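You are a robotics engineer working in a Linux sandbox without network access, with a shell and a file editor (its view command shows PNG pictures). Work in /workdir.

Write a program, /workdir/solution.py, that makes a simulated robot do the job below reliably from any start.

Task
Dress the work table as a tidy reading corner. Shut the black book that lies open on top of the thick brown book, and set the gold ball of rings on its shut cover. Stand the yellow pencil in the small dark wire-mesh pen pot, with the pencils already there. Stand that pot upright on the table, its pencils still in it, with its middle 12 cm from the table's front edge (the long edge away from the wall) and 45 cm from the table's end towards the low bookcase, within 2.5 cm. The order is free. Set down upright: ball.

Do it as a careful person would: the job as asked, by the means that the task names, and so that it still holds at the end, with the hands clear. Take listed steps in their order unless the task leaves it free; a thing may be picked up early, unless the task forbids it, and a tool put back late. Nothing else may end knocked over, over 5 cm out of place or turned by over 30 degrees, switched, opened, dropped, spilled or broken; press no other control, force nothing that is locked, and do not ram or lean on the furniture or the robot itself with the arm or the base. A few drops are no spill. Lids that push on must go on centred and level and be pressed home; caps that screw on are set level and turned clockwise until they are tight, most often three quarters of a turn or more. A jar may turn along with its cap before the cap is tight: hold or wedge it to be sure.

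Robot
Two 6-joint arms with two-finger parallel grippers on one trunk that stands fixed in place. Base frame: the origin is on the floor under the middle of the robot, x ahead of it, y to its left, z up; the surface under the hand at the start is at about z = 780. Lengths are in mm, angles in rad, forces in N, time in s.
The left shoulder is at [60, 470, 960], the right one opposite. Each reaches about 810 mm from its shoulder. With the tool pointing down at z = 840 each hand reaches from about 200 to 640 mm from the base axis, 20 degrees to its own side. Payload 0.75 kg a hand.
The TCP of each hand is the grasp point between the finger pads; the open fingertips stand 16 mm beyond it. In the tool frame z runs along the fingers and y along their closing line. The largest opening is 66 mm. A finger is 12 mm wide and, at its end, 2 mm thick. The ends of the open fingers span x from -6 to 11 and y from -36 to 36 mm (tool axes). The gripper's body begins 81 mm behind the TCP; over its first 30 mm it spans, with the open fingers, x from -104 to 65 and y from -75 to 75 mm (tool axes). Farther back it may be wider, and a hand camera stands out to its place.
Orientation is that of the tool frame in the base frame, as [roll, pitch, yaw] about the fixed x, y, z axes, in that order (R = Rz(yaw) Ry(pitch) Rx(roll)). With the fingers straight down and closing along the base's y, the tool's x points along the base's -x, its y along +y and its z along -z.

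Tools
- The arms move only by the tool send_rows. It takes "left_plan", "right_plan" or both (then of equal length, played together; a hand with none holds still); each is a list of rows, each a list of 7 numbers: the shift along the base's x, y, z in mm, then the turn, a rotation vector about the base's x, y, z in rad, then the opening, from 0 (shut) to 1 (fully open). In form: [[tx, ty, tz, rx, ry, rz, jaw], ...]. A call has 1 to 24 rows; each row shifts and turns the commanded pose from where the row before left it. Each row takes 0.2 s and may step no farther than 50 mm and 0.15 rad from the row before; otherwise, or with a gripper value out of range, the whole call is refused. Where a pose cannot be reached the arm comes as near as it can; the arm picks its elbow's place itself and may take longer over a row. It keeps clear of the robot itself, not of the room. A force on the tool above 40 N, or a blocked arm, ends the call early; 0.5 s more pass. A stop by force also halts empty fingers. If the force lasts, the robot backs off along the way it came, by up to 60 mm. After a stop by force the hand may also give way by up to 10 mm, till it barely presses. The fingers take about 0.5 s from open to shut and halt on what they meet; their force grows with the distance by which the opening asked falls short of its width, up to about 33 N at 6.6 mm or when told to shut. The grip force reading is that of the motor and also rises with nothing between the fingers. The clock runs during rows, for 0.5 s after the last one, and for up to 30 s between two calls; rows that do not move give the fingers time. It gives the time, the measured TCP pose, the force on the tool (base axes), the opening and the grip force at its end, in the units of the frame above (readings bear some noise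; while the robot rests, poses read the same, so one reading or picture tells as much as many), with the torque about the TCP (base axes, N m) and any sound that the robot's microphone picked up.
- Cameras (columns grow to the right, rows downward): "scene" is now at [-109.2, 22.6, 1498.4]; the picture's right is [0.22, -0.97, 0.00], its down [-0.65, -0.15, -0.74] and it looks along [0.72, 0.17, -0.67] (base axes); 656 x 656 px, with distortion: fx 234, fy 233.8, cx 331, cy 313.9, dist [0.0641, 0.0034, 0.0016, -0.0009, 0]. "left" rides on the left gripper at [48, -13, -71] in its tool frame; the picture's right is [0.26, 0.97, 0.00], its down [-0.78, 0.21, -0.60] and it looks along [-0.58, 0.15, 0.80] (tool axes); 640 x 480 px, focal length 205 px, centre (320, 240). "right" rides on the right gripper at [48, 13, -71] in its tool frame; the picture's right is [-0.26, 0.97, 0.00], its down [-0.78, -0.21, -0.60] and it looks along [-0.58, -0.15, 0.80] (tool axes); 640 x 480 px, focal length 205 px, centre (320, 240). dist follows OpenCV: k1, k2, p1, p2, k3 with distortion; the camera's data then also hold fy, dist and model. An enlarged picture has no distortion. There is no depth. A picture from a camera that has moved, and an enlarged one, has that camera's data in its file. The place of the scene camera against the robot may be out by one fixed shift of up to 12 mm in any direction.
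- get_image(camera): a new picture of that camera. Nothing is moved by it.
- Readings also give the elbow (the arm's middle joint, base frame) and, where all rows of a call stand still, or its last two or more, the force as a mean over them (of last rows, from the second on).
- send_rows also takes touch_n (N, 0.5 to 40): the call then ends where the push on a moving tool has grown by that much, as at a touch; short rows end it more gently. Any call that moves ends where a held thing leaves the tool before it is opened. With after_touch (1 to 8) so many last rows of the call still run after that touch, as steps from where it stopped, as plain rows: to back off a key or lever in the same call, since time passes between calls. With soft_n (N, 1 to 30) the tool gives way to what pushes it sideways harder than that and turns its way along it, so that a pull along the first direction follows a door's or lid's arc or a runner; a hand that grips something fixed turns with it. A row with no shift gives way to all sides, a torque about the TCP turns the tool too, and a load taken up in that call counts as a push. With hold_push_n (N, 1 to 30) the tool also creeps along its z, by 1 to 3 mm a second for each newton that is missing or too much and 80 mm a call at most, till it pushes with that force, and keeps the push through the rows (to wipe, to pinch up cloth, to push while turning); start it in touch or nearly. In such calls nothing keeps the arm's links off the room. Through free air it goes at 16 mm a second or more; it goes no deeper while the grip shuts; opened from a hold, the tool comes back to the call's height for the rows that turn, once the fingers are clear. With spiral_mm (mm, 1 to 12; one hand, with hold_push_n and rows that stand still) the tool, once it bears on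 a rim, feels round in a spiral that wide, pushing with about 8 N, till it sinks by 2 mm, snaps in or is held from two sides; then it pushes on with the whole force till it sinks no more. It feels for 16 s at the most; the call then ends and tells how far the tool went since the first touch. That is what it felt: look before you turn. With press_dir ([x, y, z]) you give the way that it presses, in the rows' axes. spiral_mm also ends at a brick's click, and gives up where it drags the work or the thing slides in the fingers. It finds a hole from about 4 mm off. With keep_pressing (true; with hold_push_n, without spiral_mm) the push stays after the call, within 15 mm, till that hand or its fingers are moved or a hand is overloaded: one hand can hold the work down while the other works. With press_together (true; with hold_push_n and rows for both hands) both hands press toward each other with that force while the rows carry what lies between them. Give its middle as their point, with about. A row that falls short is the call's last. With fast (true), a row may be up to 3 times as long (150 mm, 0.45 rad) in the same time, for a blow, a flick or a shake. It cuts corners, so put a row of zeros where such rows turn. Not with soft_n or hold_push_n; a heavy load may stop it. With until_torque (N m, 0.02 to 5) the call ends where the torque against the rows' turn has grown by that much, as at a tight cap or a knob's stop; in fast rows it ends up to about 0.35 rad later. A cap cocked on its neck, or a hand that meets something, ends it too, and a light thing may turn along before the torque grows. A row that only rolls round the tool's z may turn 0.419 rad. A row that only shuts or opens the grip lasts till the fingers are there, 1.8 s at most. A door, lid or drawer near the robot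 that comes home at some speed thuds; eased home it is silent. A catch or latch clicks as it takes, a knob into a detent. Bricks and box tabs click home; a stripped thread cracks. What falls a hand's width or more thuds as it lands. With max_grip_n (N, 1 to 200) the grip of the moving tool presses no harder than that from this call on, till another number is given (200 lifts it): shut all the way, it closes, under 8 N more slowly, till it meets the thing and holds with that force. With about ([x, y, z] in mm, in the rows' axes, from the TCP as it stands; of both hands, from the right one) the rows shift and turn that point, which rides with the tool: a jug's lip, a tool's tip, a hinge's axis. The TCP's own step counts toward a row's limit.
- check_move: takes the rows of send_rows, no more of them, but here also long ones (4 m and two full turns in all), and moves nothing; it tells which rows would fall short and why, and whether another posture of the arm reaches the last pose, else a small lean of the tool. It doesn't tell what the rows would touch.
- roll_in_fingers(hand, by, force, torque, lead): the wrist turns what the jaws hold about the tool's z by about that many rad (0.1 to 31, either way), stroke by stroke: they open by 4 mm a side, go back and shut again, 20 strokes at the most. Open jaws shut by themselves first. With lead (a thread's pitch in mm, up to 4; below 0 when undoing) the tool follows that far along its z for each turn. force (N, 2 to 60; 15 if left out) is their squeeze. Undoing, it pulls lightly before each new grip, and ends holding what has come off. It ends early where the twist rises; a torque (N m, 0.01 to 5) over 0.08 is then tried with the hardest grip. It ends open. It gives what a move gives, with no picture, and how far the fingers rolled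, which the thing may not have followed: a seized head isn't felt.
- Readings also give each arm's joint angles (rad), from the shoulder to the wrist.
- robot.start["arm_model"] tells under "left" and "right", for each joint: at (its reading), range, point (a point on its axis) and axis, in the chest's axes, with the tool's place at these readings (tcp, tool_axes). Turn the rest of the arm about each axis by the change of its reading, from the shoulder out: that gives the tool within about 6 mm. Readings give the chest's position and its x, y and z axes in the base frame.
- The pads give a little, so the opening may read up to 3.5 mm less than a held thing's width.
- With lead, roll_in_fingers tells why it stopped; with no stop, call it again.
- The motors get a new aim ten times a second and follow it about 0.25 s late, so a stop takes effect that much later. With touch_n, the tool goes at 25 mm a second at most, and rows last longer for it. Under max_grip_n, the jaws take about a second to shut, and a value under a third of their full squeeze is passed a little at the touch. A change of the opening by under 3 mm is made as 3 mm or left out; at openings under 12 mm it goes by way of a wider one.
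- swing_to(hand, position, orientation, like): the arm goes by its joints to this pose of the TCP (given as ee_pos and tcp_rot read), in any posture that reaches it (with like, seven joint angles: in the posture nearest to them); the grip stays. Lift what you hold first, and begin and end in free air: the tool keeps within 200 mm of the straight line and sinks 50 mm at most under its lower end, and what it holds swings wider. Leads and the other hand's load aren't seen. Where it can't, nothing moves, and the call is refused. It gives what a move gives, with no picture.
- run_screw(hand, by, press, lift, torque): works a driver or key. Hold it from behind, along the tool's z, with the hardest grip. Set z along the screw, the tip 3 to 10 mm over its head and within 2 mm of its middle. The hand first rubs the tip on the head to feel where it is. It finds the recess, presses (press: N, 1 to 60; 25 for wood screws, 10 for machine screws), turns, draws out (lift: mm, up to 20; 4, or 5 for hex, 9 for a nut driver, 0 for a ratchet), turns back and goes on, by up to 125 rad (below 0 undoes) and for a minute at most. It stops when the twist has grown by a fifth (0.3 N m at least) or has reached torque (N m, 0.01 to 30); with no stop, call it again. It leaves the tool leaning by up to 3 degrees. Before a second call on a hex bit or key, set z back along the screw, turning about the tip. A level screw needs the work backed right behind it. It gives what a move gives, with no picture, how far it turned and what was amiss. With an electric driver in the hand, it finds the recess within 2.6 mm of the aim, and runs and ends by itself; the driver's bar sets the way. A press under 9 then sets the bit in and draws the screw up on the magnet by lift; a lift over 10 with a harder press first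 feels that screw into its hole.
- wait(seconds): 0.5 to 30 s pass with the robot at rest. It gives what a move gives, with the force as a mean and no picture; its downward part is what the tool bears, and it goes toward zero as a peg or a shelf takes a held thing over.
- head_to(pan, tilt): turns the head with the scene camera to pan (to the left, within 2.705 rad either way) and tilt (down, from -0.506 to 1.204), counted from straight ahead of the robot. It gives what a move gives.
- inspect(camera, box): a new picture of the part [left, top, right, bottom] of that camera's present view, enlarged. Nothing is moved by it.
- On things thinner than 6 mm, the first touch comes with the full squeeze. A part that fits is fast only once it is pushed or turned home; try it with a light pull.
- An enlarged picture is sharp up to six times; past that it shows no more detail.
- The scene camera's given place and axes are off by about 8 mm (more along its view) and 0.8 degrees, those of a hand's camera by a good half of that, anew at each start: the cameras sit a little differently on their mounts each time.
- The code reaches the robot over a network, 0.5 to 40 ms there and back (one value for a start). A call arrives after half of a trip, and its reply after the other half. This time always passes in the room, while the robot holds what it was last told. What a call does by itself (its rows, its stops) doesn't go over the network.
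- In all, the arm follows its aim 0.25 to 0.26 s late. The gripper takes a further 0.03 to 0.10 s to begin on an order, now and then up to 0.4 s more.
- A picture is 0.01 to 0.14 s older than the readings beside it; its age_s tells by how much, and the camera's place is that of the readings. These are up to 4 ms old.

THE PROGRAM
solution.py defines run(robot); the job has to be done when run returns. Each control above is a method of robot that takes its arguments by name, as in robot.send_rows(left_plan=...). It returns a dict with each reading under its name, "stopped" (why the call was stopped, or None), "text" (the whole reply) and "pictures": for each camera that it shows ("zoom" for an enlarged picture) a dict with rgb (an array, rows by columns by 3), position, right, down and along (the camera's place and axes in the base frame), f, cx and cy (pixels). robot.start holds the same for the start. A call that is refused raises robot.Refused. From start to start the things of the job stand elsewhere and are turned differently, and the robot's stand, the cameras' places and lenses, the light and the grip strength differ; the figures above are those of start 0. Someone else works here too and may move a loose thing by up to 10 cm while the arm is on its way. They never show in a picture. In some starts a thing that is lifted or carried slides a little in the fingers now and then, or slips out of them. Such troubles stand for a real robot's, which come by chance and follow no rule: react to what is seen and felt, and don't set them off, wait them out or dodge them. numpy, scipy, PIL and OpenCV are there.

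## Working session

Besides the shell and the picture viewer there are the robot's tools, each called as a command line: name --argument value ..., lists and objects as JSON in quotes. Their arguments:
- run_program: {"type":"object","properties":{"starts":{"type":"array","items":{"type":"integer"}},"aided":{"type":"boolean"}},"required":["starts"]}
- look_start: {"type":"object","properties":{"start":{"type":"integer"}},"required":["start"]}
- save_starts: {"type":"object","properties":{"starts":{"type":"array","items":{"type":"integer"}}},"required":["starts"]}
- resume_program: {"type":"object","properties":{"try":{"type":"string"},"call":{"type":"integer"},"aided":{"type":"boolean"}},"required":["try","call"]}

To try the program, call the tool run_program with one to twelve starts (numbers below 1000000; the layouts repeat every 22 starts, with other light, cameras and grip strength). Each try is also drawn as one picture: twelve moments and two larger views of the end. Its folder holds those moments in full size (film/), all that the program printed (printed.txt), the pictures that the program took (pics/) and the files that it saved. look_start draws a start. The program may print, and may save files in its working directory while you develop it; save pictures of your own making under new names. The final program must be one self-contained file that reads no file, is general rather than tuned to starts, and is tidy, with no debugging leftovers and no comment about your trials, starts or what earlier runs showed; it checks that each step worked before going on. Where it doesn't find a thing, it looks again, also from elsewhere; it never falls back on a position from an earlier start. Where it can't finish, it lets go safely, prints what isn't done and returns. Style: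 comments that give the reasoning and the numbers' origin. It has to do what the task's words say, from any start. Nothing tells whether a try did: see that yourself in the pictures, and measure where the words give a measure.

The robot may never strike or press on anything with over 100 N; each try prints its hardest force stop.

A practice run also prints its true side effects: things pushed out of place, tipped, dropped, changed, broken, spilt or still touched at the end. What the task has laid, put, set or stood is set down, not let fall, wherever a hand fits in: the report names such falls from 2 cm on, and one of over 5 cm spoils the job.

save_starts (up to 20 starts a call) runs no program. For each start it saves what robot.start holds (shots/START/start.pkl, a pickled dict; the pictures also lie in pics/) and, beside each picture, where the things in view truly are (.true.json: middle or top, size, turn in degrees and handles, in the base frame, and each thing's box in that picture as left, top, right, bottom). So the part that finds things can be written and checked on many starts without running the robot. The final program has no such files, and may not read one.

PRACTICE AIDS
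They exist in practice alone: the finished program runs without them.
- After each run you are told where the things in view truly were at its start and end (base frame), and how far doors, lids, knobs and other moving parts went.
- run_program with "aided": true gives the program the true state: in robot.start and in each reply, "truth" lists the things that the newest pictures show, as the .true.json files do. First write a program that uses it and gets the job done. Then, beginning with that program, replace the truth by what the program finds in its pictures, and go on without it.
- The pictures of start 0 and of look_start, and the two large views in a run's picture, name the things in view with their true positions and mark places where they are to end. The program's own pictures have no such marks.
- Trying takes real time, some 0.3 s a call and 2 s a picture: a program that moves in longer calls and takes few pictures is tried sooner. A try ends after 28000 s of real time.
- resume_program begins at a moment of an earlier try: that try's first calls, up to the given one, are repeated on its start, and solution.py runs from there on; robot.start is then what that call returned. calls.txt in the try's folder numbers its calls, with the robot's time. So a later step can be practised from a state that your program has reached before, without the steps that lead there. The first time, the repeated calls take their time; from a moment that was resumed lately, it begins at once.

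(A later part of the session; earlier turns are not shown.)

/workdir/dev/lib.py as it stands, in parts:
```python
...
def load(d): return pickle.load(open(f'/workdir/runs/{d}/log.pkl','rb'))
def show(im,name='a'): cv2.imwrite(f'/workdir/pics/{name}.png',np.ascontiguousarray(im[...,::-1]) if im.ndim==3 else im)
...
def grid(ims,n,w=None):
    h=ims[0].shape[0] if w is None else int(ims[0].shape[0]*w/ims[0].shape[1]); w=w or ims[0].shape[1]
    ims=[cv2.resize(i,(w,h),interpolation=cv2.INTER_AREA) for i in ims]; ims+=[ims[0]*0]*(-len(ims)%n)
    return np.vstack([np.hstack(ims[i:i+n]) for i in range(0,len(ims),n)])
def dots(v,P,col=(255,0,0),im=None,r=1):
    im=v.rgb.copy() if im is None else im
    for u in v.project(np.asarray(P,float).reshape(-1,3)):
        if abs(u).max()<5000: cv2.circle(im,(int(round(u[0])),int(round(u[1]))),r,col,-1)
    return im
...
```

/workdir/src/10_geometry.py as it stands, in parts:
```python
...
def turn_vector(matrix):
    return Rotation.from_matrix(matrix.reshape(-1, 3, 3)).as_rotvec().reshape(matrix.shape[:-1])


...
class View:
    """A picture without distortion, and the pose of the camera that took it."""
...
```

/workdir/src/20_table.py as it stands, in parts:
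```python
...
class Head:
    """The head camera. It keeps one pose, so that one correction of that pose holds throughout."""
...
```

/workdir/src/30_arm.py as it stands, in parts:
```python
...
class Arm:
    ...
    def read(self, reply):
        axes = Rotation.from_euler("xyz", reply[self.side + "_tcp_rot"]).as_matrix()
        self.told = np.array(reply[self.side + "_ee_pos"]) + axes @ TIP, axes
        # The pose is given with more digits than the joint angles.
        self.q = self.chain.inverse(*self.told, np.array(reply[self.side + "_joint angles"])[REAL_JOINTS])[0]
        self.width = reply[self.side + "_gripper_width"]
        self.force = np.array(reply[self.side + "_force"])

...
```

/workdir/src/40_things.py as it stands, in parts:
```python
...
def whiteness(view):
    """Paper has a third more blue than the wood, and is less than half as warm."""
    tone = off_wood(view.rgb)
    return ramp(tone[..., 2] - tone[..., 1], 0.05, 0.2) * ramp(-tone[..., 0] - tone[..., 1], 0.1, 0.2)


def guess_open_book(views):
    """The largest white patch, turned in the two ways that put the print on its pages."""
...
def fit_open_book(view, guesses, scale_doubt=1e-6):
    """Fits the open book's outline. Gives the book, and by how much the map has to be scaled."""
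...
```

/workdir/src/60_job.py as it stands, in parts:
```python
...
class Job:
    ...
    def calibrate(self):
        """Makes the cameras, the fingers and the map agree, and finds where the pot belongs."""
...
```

run_program --starts '[2,3,12]'

```text
start 2: the program ran to its end; ended at 345 s after 214 calls; force stops 0; side effects: none; picture: runs/013_start2/film.png
truly, at the start (base frame, mm): pencil middle [538.0, 144.0, 784.0], turned -43.0 degrees; pen pot middle [530.0, 0.0, 829.0], turned -90.0 degrees; cover of marsh and meadowsweet middle [346.0, -201.0, 841.0], turned to 179.0 degrees (shut 0.0, open 185.0); ring ball ornament middle [274.0, -204.0, 810.0], turned 98.0 degrees; book middle [479.0, -201.0, 825.0], turned -90.0 degrees; work table top top [616.0, -150.0, 780.0], turned -90.0 degrees; pages of marsh and meadowsweet middle [477.0, -201.0, 833.0], turned to -0.0 degrees (shut 0.0, open 180.0); cover of the far side of the moor middle [474.0, -200.0, 819.0], turned to -0.0 degrees (shut 0.0, open 185.0); pages of the far side of the moor middle [468.0, -200.0, 809.0], turned to -0.0 degrees (shut 0.0, open 180.0); book middle [470.0, -200.0, 790.0], turned -90.0 degrees; inner swivel ring middle [274.0, -204.0, 810.0], turned to -10.3 degrees (shut 0.0, open 360.0); middle swivel ring middle [274.0, -204.0, 810.0], turned to 28.2 degrees (shut 0.0, open 360.0); outer swivel ring middle [274.0, -204.0, 810.0], turned to 64.8 degrees (shut 0.0, open 360.0); pencil middle [520.0, -16.0, 857.0], turned -91.0 degrees; loan card middle [530.0, -410.0, 781.0], turned -96.0 degrees; pencil middle [533.0, -17.0, 856.0], turned -99.0 degrees
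truly, at the end (base frame, mm): pencil middle [292.0, 88.0, 870.0], turned 49.0 degrees; pen pot middle [322.0, 100.0, 829.0], turned -91.0 degrees; cover of marsh and meadowsweet middle [484.0, -197.0, 837.0], turned to -0.0 degrees (shut 0.0, open 185.0); ring ball ornament middle [480.0, -196.0, 887.0], turned 81.0 degrees; book middle [480.0, -197.0, 825.0], turned -91.0 degrees; work table top top [616.0, -150.0, 780.0], turned -90.0 degrees; inner swivel ring middle [480.0, -196.0, 887.0], turned to -13.8 degrees (shut 0.0, open 360.0); middle swivel ring middle [480.0, -196.0, 887.0], turned to 33.6 degrees (shut 0.0, open 360.0); outer swivel ring middle [480.0, -196.0, 887.0], turned to 71.5 degrees (shut 0.0, open 360.0); loan card middle [530.0, -410.0, 781.0], turned -96.0 degrees; sponge middle [520.0, -625.0, 796.0]; spray bottle trigger middle [542.0, -810.0, 1005.0], turned to -0.0 degrees (shut 0.0, open 20.0); rubber stamp middle [605.0, -515.0, 819.0], turned -78.0 degrees; pages of marsh and meadowsweet middle [478.0, -197.0, 833.0], turned to -0.0 degrees (shut 0.0, open 180.0); spray bottle middle [530.0, -775.0, 915.0], turned 110.0 degrees; cover of the far side of the moor middle [474.0, -200.0, 819.0], turned to -0.0 degrees (shut 0.0, open 185.0)
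truly, parts that move: cover of marsh and meadowsweet turns from 0 (shut) to 185 (open) degrees: 179 at the start, -0 to 179 on the way, -0 at the end; pages of marsh and meadowsweet turns from 0 (shut) to 180 (open) degrees: -0 at the start, -0 to -0 on the way, -0 at the end; cover of the far side of the moor turns from 0 (shut) to 185 (open) degrees: -0 at the start, -0 to -0 on the way, -0 at the end; pages of the far side of the moor turns from 0 (shut) to 180 (open) degrees: -0 at the start, -0 to -0 on the way, -0 at the end; inner swivel ring turns from 0 (shut) to 360 (open) degrees: -10.3 at the start, -13.8 to -10.3 on the way, -13.8 at the end; middle swivel ring turns from 0 (shut) to 360 (open) degrees: 28.2 at the start, 28.2 to 33.6 on the way, 33.6 at the end; outer swivel ring turns from 0 (shut) to 360 (open) degrees: 64.8 at the start, 64.8 to 71.5 on the way, 71.5 at the end; spray bottle trigger turns from 0 (shut) to 20 (open) degrees: -0 at the start, -0 to -0 on the way, -0 at the end
The reading corner is dressed.

start 3: the program crashed; ended at 49 s after 37 calls; force stops 0; side effects: none; picture: runs/013_start3/film.png
truly, at the start (base frame, mm): pencil middle [565.0, 171.0, 784.0], turned 30.0 degrees; pen pot middle [530.0, 50.0, 829.0], turned -90.0 degrees; cover of marsh and meadowsweet middle [611.0, -151.0, 834.0], turned to 185.0 degrees (shut 0.0, open 185.0); ring ball ornament middle [316.0, -203.0, 828.0], turned -52.0 degrees; book middle [478.0, -146.0, 825.0], turned 88.0 degrees; middle swivel ring middle [316.0, -203.0, 828.0], turned to -0.0 degrees (shut 0.0, open 360.0); outer swivel ring middle [316.0, -203.0, 828.0], turned to -0.0 degrees (shut 0.0, open 360.0); inner swivel ring middle [316.0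, -203.0, 828.0], turned to -0.0 degrees (shut 0.0, open 360.0); pages of marsh and meadowsweet middle [480.0, -146.0, 833.0], turned to -0.0 degrees (shut 0.0, open 180.0); cover of the far side of the moor middle [474.0, -150.0, 819.0], turned to -0.0 degrees (shut 0.0, open 185.0); pencil middle [520.0, 34.0, 857.0], turned -91.0 degrees; pages of the far side of the moor middle [468.0, -150.0, 809.0], turned to -0.0 degrees (shut 0.0, open 180.0); pencil middle [533.0, 33.0, 856.0], turned -99.0 degrees; book middle [470.0, -150.0, 790.0], turned -90.0 degrees
truly, at the end (base frame, mm): pencil middle [565.0, 171.0, 784.0], turned 30.0 degrees; pen pot middle [530.0, 50.0, 829.0], turned -90.0 degrees; cover of marsh and meadowsweet middle [611.0, -151.0, 834.0], turned to 185.0 degrees (shut 0.0, open 185.0); ring ball ornament middle [316.0, -203.0, 828.0], turned -52.0 degrees; book middle [478.0, -146.0, 825.0], turned 88.0 degrees; spray bottle trigger middle [542.0, -760.0, 1005.0], turned to -0.0 degrees (shut 0.0, open 20.0); sponge middle [520.0, -575.0, 796.0]; spray bottle middle [530.0, -725.0, 915.0], turned 110.0 degrees; middle swivel ring middle [316.0, -203.0, 828.0], turned to -0.0 degrees (shut 0.0, open 360.0); inner swivel ring middle [316.0, -203.0, 828.0], turned to -0.0 degrees (shut 0.0, open 360.0); outer swivel ring middle [316.0, -203.0, 828.0], turned to -0.0 degrees (shut 0.0, open 360.0); loan card middle [530.0, -360.0, 781.0], turned -96.0 degrees; rubber stamp middle [605.0, -465.0, 819.0], turned -78.0 degrees
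truly, parts that move: cover of marsh and meadowsweet turns from 0 (shut) to 185 (open) degrees: 185 at the start, 185 to 185 on the way, 185 at the end; middle swivel ring turns from 0 (shut) to 360 (open) degrees: -0 at the start, -0 to -0 on the way, -0 at the end; outer swivel ring turns from 0 (shut) to 360 (open) degrees: -0 at the start, -0 to -0 on the way, -0 at the end; inner swivel ring turns from 0 (shut) to 360 (open) degrees: -0 at the start, -0 to -0 on the way, -0 at the end; pages of marsh and meadowsweet turns from 0 (shut) to 180 (open) degrees: -0 at the start, -0 to -0 on the way, -0 at the end; cover of the far side of the moor turns from 0 (shut) to 185 (open) degrees: -0 at the start, -0 to -0 on the way, -0 at the end; pages of the far side of the moor turns from 0 (shut) to 180 (open) degrees: -0 at the start, -0 to -0 on the way, -0 at the end; spray bottle trigger turns from 0 (shut) to 20 (open) degrees: -0 at the start, -0 to -0 on the way, -0 at the end
Traceback (most recent call last):
  File "solution.py", line 1917, in run
    try: go(robot)
         ~~^^^^^^^
  File "solution.py", line 1945, in go
    _R[0]=robot; _run(robot)
                 ~~~~^^^^^^^
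  File "solution.py", line 1896, in run
    undone = job.work()
  File "solution.py", line 1877, in work
    self.calibrate()
    ~~~~~~~~~~~~~~^^
  File "solution.py", line 1638, in calibrate
    self.head.rescale(fit_open_book(self.head.zoom(guesses[0].hinge, 210), guesses, 0.03)[1])
                      ~~~~~~~~~~~~~^^^^^^^^^^^^^^^^^^^^^^^^^^^^^^^^^^^^^^^^^^^^^^^^^^^^^^
  File "solution.py", line 902, in fit_open_book
    raise Failed("the open book's outline can't be made out")
<run_path>.Failed: the open book's outline can't be made out

start 12: the program ran to its end; ended at 327 s after 210 calls; force stops 0; side effects: none; picture: runs/013_start12/film.png
truly, at the start (base frame, mm): pencil middle [548.0, 130.0, 784.0], turned -90.0 degrees; pen pot middle [530.0, 0.0, 829.0], turned -90.0 degrees; cover of marsh and meadowsweet middle [346.0, -199.0, 834.0], turned to 185.0 degrees (shut 0.0, open 185.0); ring ball ornament middle [317.0, -394.0, 829.0], turned -48.0 degrees; book middle [479.0, -201.0, 825.0], turned -91.0 degrees; work table top top [616.0, -150.0, 780.0], turned -90.0 degrees; pages of marsh and meadowsweet middle [477.0, -201.0, 833.0], turned to -0.0 degrees (shut 0.0, open 180.0); cover of the far side of the moor middle [474.0, -200.0, 819.0], turned to -0.0 degrees (shut 0.0, open 185.0); outer swivel ring middle [317.0, -394.0, 829.0], turned to -0.0 degrees (shut 0.0, open 360.0); middle swivel ring middle [317.0, -394.0, 829.0], turned to 0.0 degrees (shut 0.0, open 360.0); inner swivel ring middle [317.0, -394.0, 829.0], turned to -0.0 degrees (shut 0.0, open 360.0); pages of the far side of the moor middle [468.0, -200.0, 809.0], turned to -0.0 degrees (shut 0.0, open 180.0); book middle [470.0, -200.0, 790.0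], turned -90.0 degrees; pencil middle [520.0, -16.0, 857.0], turned -91.0 degrees; pencil middle [533.0, -17.0, 856.0], turned -99.0 degrees; loan card middle [530.0, -410.0, 781.0], turned -96.0 degrees
truly, at the end (base frame, mm): pencil middle [293.0, 95.0, 870.0], turned 12.0 degrees; pen pot middle [324.0, 96.0, 829.0], turned -84.0 degrees; cover of marsh and meadowsweet middle [489.0, -213.0, 837.0], turned to -0.0 degrees (shut 0.0, open 185.0); ring ball ornament middle [482.0, -211.0, 887.0], turned -100.0 degrees; book middle [486.0, -213.0, 825.0], turned -89.0 degrees; work table top top [616.0, -150.0, 780.0], turned -90.0 degrees; sponge middle [520.0, -625.0, 796.0]; inner swivel ring middle [482.0, -211.0, 887.0], turned to -0.0 degrees (shut 0.0, open 360.0); outer swivel ring middle [482.0, -211.0, 887.0], turned to -0.0 degrees (shut 0.0, open 360.0); middle swivel ring middle [482.0, -211.0, 887.0], turned to 0.0 degrees (shut 0.0, open 360.0); loan card middle [530.0, -410.0, 781.0], turned -96.0 degrees; spray bottle middle [530.0, -775.0, 915.0], turned 110.0 degrees; rubber stamp middle [605.0, -515.0, 819.0], turned -78.0 degrees
truly, parts that move: cover of marsh and meadowsweet turns from 0 (shut) to 185 (open) degrees: 185 at the start, -0 to 185 on the way, -0 at the end; pages of marsh and meadowsweet turns from 0 (shut) to 180 (open) degrees: -0 at the start, -0 to -0 on the way, -0 at the end; cover of the far side of the moor turns from 0 (shut) to 185 (open) degrees: -0 at the start, -0 to -0 on the way, -0 at the end; outer swivel ring turns from 0 (shut) to 360 (open) degrees: -0 at the start, -0 to -0 on the way, -0 at the end; middle swivel ring turns from 0 (shut) to 360 (open) degrees: 0 at the start, 0 to 0 on the way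, 0 at the end; inner swivel ring turns from 0 (shut) to 360 (open) degrees: -0 at the start, -0 to -0 on the way, -0 at the end; pages of the far side of the moor turns from 0 (shut) to 180 (open) degrees: -0 at the start, -0 to -0 on the way, -0 at the end; lamp shade turns from 0 (shut) to 55 (open) degrees: -0 at the start, -0 to -0 on the way, -0 at the end
The reading corner is dressed.
```

```bash
cd /workdir && cat runs/013_start2/dev.txt; echo; cat runs/013_start12/dev.txt; cat > dev/q.py <<'E'
exec(open('/workdir/dev/lib.py').read())
ims=[]
for d in ('013_start2','013_start12','013_start3'):
    L=load(d); Z=[r['pictures']['zoom']['rgb'] for c,k,r in L if c=='inspect' and k['camera']=='scene']
    ims+=Z[-5:] if d!='013_start3' else Z[-2:]
show(grid(ims,5,380))
E
python dev/q.py
```

```text
45 find_pot [512.9 -21.9]
45 lying_pencil 0.66 [525.2 121.1]
45 lying_pencil 0.66 [526.  120.4]
45 standing_pencil 0.25
46 lying_pencil 0.74 [525.4 120.5]
46 survey goal [310.1  78.8] book [ 398.2 -219.8] [359.5 179.1] ball [ 246.  -214.   828.5]
46 plan_pot left [1.31, -0.4, -1.0, 0.0] 1.2
56 find_pot [516.1 -20.9]
61 grip 4.5
70 touch_down [ 0.3 -0.4  1.6] 0.3
80 find_pot [307.6  79.6]
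80 lying_pencil 0.30 [ 832.1 -303.8]
80 lying_pencil 0.67 [525.8 120.7]
80 standing_pencil 0.32
80 lying_pencil 0.68 [526.1 120.2]
80 standing_pencil 0.31
81 lying_pencil 0.77 [527.5 118.6]
81 survey goal [310.1  78.8] book [ 398.2 -219.8] [359.5 179.1] ball [ 246.  -214.   828.5]
81 plan_cover right [-1.0, 1.0, 80.0, 0.5, 0.0, 0.0] 0.0
108 find_pot [307.4  79.8]
108 lying_pencil 0.29 [ 832.  -303.7]
108 lying_pencil 0.67 [526.1 120.2]
108 standing_pencil 0.33
108 lying_pencil 0.69 [525.9 120.5]
108 standing_pencil 0.30
109 lying_pencil 0.76 [527.3 118.7]
109 survey goal [310.1  78.8] book [ 399.2 -213.8] [358.1   0. ] ball [ 248.  -215.   828.5]
109 plan_pencil left [1.0, 128.0, 0.35, 0.0] 2.7
117 refit_pencil [0.6 0.7 0. ] 0.70
123 touch_down [-0.2 -1.4  0.7] 0.1
124 grip 5.9
124 plan_standing left [2.09, 4.0] 1.3
130 refit_pencil [-0.2 -1.1  2.9] 0.92
130 plan_standing left [0.0, 4.0] 0.7
145 find_pot [307.6  79.8]
145 lying_pencil 0.29 [ 832.1 -303.8]
145 standing_pencil 0.57
145 standing_pencil 0.58
146 standing_pencil 0.59
146 survey goal [310.1  78.8] book [ 399.2 -214.8] [358.8   0. ] ball [ 248.  -215.   828.5]
152 find_ball 2 [ 258.3 -220.5  811.7] tilt 68.4 share 0.72
152 plan_ball right [1.0, 3.27, 0.2, -1.0, -0.4] 4.9
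161 fit_ball [ 0.3 -0.3 -1.4] [ 0.1 -0.2  0.4] 0.72
167 grip 9.0
177 fit_ball [ 0.4 -1.2  0.4] [-0.2 -1.2 -0.9] 0.57
182 fit_ball [-0.2 -0.3 -0.1] [-0. -0.  0.] 0.56
188 touch_down [ 0.8  0.4 -1.8] 0.6
198 find_pot [307.6  80. ]
198 standing_pencil 0.55
198 standing_pencil 0.56
199 standing_pencil 0.58
199 survey goal [310.1  78.8] book [ 398.2 -213.8] [358.1   0. ] ball [ 462.  -215.   887.5]
205 find_ball 2 [ 463.6 -212.6  886.4] tilt 51.5 share 0.60
209 find_ball 3 [ 463.5 -214.2  888.2] tilt 52.3 share 0.57
213 find_ball 4 [ 463.7 -213.   888.5] tilt 0.2 share 0.81

45 find_pot [525.9   8.7]
45 lying_pencil 0.62 [543.5 140.1]
45 lying_pencil 0.62 [543.4 138.9]
46 lying_pencil 0.73 [543.3 140. ]
46 survey goal [319.1 105.1] book [ 414.6 -190.7] [360.2 184.9] ball [ 318.  -383.   828.5]
46 plan_pot left [1.31, -0.6, -1.0, 0.0] 1.2
55 find_pot [528.3   9.8]
60 grip 6.5
73 touch_down [ 1.9 -2.   4. ] 0.7
83 find_pot [320.4 101.9]
83 lying_pencil 0.64 [543.4 139.6]
83 standing_pencil 0.27
83 lying_pencil 0.64 [543.4 139.6]
83 standing_pencil 0.25
84 lying_pencil 0.75 [543.4 137.6]
84 survey goal [319.1 105.1] book [ 414.6 -190.7] [360.3 184.9] ball [ 318.  -383.   828.5]
84 plan_cover left [1.0, -1.0, 65.0, 0.65, -0.6, 0.0] 5.4
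115 find_pot [320.4 101.9]
115 lying_pencil 0.65 [543.6 139.2]
115 standing_pencil 0.28
115 lying_pencil 0.66 [543.6 139.1]
115 standing_pencil 0.26
116 lying_pencil 0.75 [543.4 137.4]
116 survey goal [319.1 105.1] book [ 421.6 -203.7] [361.7   0. ] ball [ 319.  -384.   828.5]
116 plan_pencil left [1.0, 128.0, 0.55, 0.0] 2.1
124 refit_pencil [ 0.5 -1.   0. ] 0.54
128 touch_down [ 1.7 -1.3  0.4] 0.9
129 grip 6.0
129 plan_standing left [-3.14, 4.0] 1.5
136 refit_pencil [-0.1 -1.4  0.5] 0.85
136 plan_standing left [0.0, 4.0] 0.7
151 find_pot [320.4 101.9]
151 standing_pencil 0.61
151 lying_pencil 0.26 [502.4 242.3]
151 standing_pencil 0.64
152 standing_pencil 0.65
152 survey goal [319.1 105.1] book [ 421.6 -203.7] [361.7   0. ] ball [ 319.  -384.   828.5]
158 find_ball 2 [ 319.9 -384.5  828.8] tilt 37.9 share 0.80
158 plan_ball right [1.0, 4.71, 0.0, 1.0, -0.8] 2.6
167 fit_ball [ 0.2 -0.7  0.2] [-0.1 -0.1 -0. ] 0.75
171 grip 9.0
181 fit_ball [0.3 0.6 0.2] [-0.1 -0.4 -0.4] 0.66
187 fit_ball [-0.7 -0.1  0.7] [0.1 0.  0.1] 0.67
192 touch_down [-1.2  0.1 -0. ] 0.6
202 find_pot [320.4 101.9]
202 standing_pencil 0.60
202 lying_pencil 0.27 [520.4 244.7]
202 standing_pencil 0.63
203 standing_pencil 0.65
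203 survey goal [319.1 105.1] book [ 416.6 -202.7] [360.3   0. ] ball [ 482.  -201.   887.5]
209 find_ball 2 [ 483.2 -202.4  889.3] tilt 0.5 share 0.80
```

View /workdir/pics/a.png

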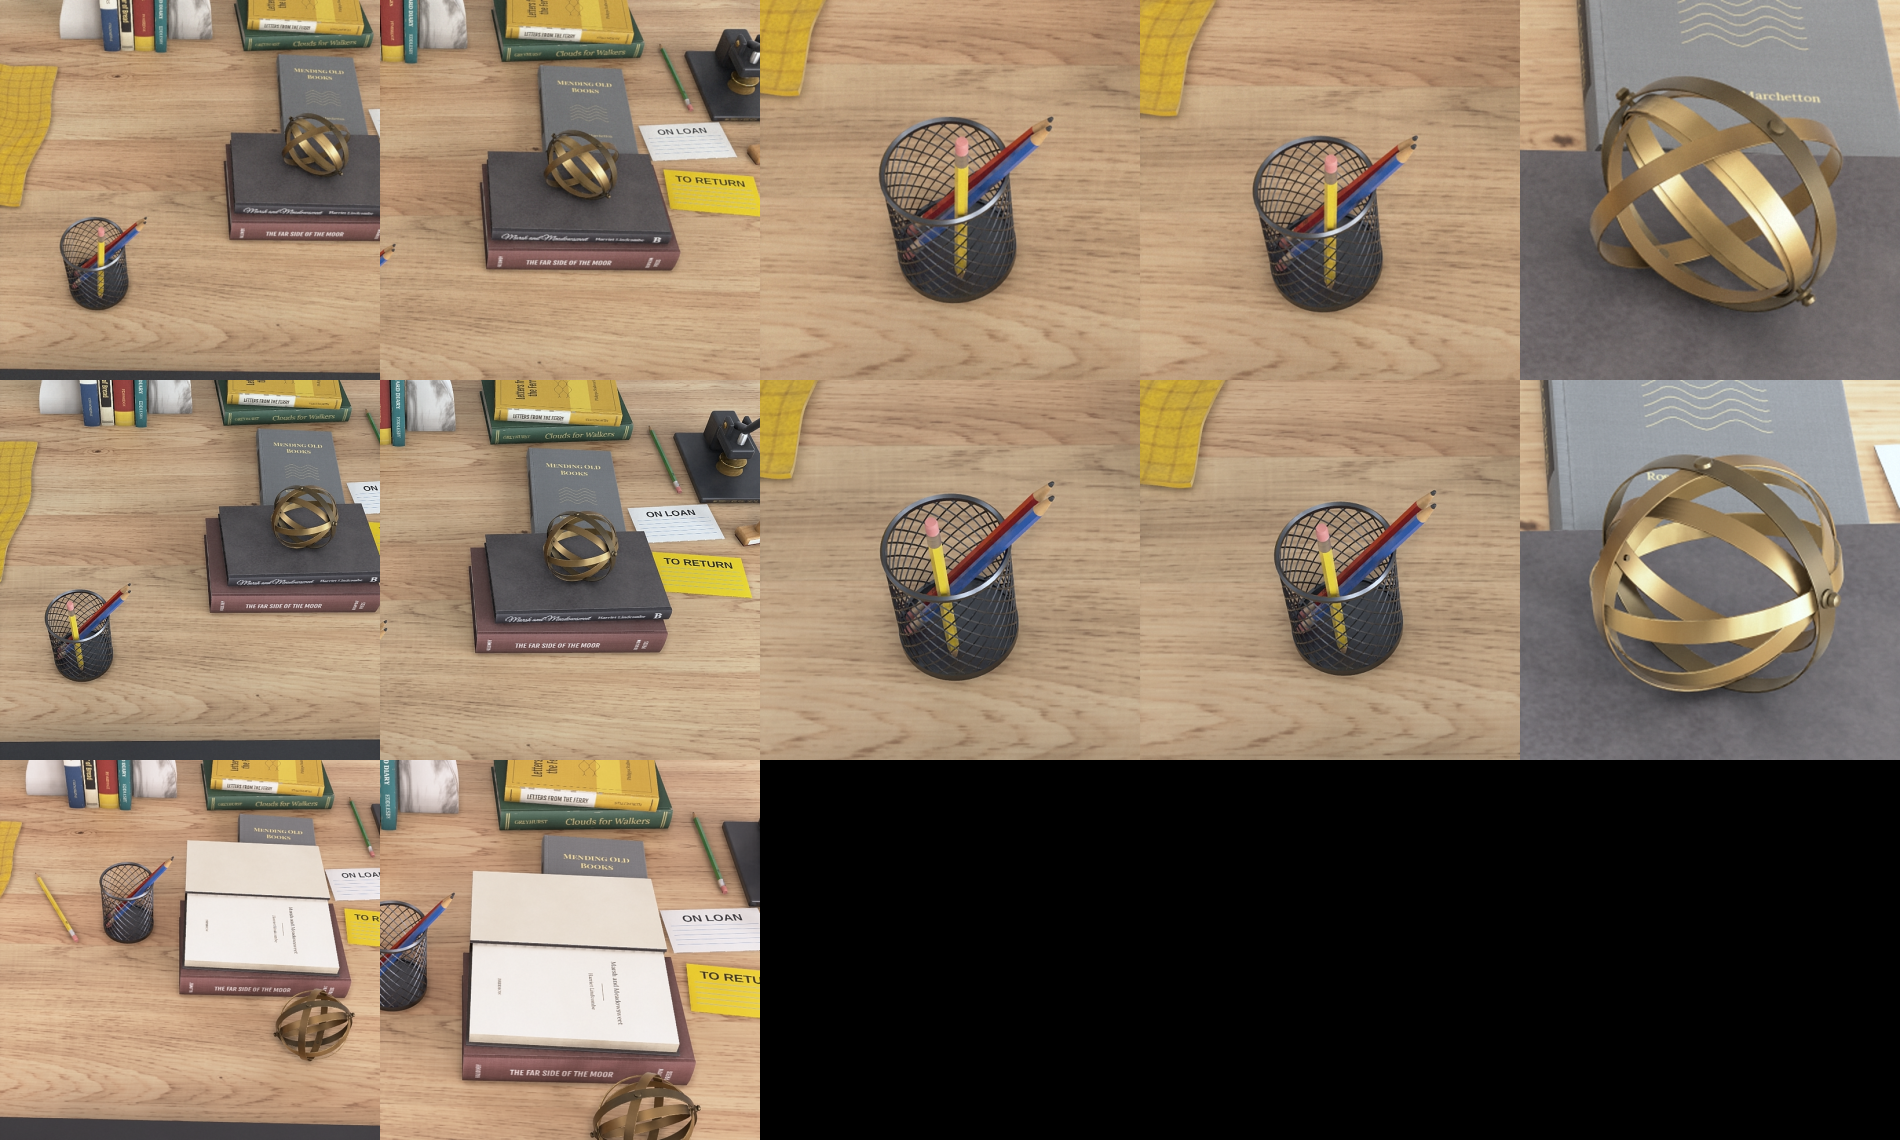

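```bash
cd /workdir && cat > dev/q.py <<'E'
exec(open('/workdir/dev/lib.py').read())
np.set_printoptions(precision=2)
L=load('013_start3'); Z=[View(r['pictures']['zoom']) for c,k,r in L if c=='inspect' and k['camera']=='scene']
sweep,z=Z[:3],Z[3]
G=guess_open_book(sweep); print([g.x for g in G])
_f=fit_edges
ims=[]
def fit_edges(v,m,x,*a):
    r=_f(v,m,x,*a); print(np.array(x),r[0],round(r[1],2)); ims.append(dots(z,m(r[0])[0],r=2)); return r
try: fit_open_book(z,G,0.03)
except Failed as e: print(e)
show(grid(ims+[np.dstack([whiteness(z)*255]*3).astype(np.uint8)],4,450))
print([ (k,r['pictures']['scene']['position']) for c,k,r in L if c=='get_image' and k['camera']=='scene'])
E
python dev/q.py
```

```text
[array([ 521.22, -148.04,    3.08,    3.14]), array([ 521.22, -148.04,    4.65,    3.14])]
[ 529.19 -146.79    3.09    3.2     1.  ] [ 532.81 -148.85    3.08    3.24    1.02] 0.99
[ 523.2  -146.42    3.09    3.2     1.  ] [ 522.42 -148.21    3.08    3.18    1.01] 0.76
[ 517.22 -146.04    3.09    3.2     1.  ] [ 522.41 -148.2     3.08    3.18    1.01] 0.76
[ 543.08 -170.51    4.69    3.15    1.  ] [ 549.81 -175.51    4.66    3.2     1.02] 0.3
[ 542.7  -176.5     4.69    3.15    1.  ] [ 545.6  -176.94    4.68    3.17    1.01] 0.34
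[ 542.33 -182.49    4.69    3.15    1.  ] [ 545.57 -176.94    4.68    3.17    1.01] 0.33
[({'camera': 'scene'}, array([-115.2,    0.1, 1485.3]))]
```

View /workdir/pics/a.png

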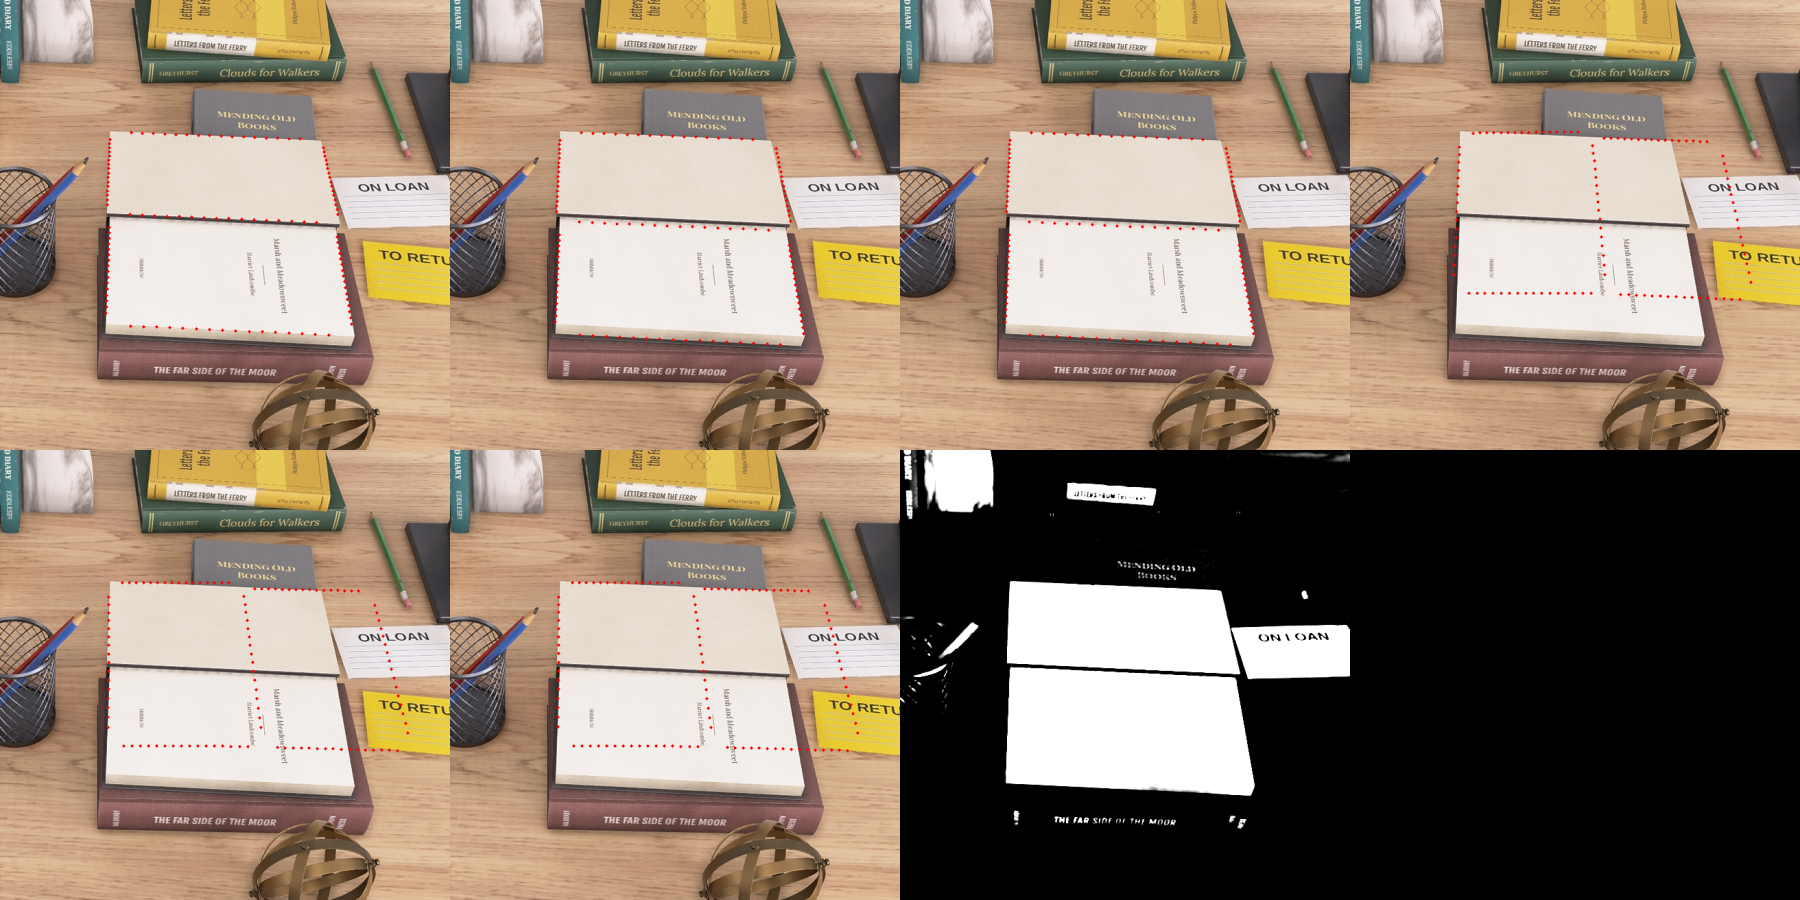

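```bash
cd /workdir && cat >> dev/lib.py <<'E'
class End(Exception): pass
class Replay:
    class Refused(Exception): pass
    def __init__(s,d): s.L=[x for x in load(d) if x[0]!='note']; s.start=s.L[0][2]; s.i=0
    def __getattr__(s,n):
        def f(**k):
            s.i+=1
            if s.i>=len(s.L) or s.L[s.i][0]!=n: raise End(f'{s.i} {n}')
            return s.L[s.i][2]
        return f
E
cat > dev/q.py <<'E'
exec(open('/workdir/dev/lib.py').read())
np.set_printoptions(precision=2)
_l=Head.level
def level(h,S):
    _l(h,S); print('level',np.degrees(turn_vector(h.axes@h.told.axes.T)),h.place,[len(s[1]) for s in S])
Head.level=level
_g=guess_open_book
def guess_open_book(v):
    G=_g(v); print([g.x for g in G]); return G
_f=fit_edges
def fit_edges(v,m,x,*a):
    r=_f(v,m,x,*a); print(np.array(x),r[0],round(r[1],2)); return r
j=Job(Replay('013_start3'))
try: j.calibrate()
except (Failed,End) as e: print(e)
E
python dev/q.py
```

```text
level [-0.67 -0.26  0.  ] [-118.4     8.34 1482.09] [408, 362, 353, 361]
[array([ 522.46, -150.93,    4.67,    3.14]), array([ 522.46, -150.93,    6.24,    3.14])]
[ 546.65 -170.27    4.7     3.17    1.  ] [ 548.12 -176.34    4.68    3.19    1.  ] 0.32
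[ 546.39 -176.26    4.7     3.17    1.  ] [ 547.83 -176.36    4.68    3.19    1.  ] 0.32
[ 546.12 -182.26    4.7     3.17    1.  ] [ 547.76 -176.38    4.68    3.2     1.  ] 0.32
[ 520.46 -147.67    6.25    3.17    1.  ] [ 526.04 -149.45    6.25    3.17    1.  ] 0.54
[ 526.46 -147.93    6.25    3.17    1.  ] [ 526.12 -149.47    6.25    3.17    1.  ] 0.55
[ 532.45 -148.2     6.25    3.17    1.  ] [ 532.15 -150.93    6.23    3.13    1.01] 0.59
the open book's outline can't be made out
```

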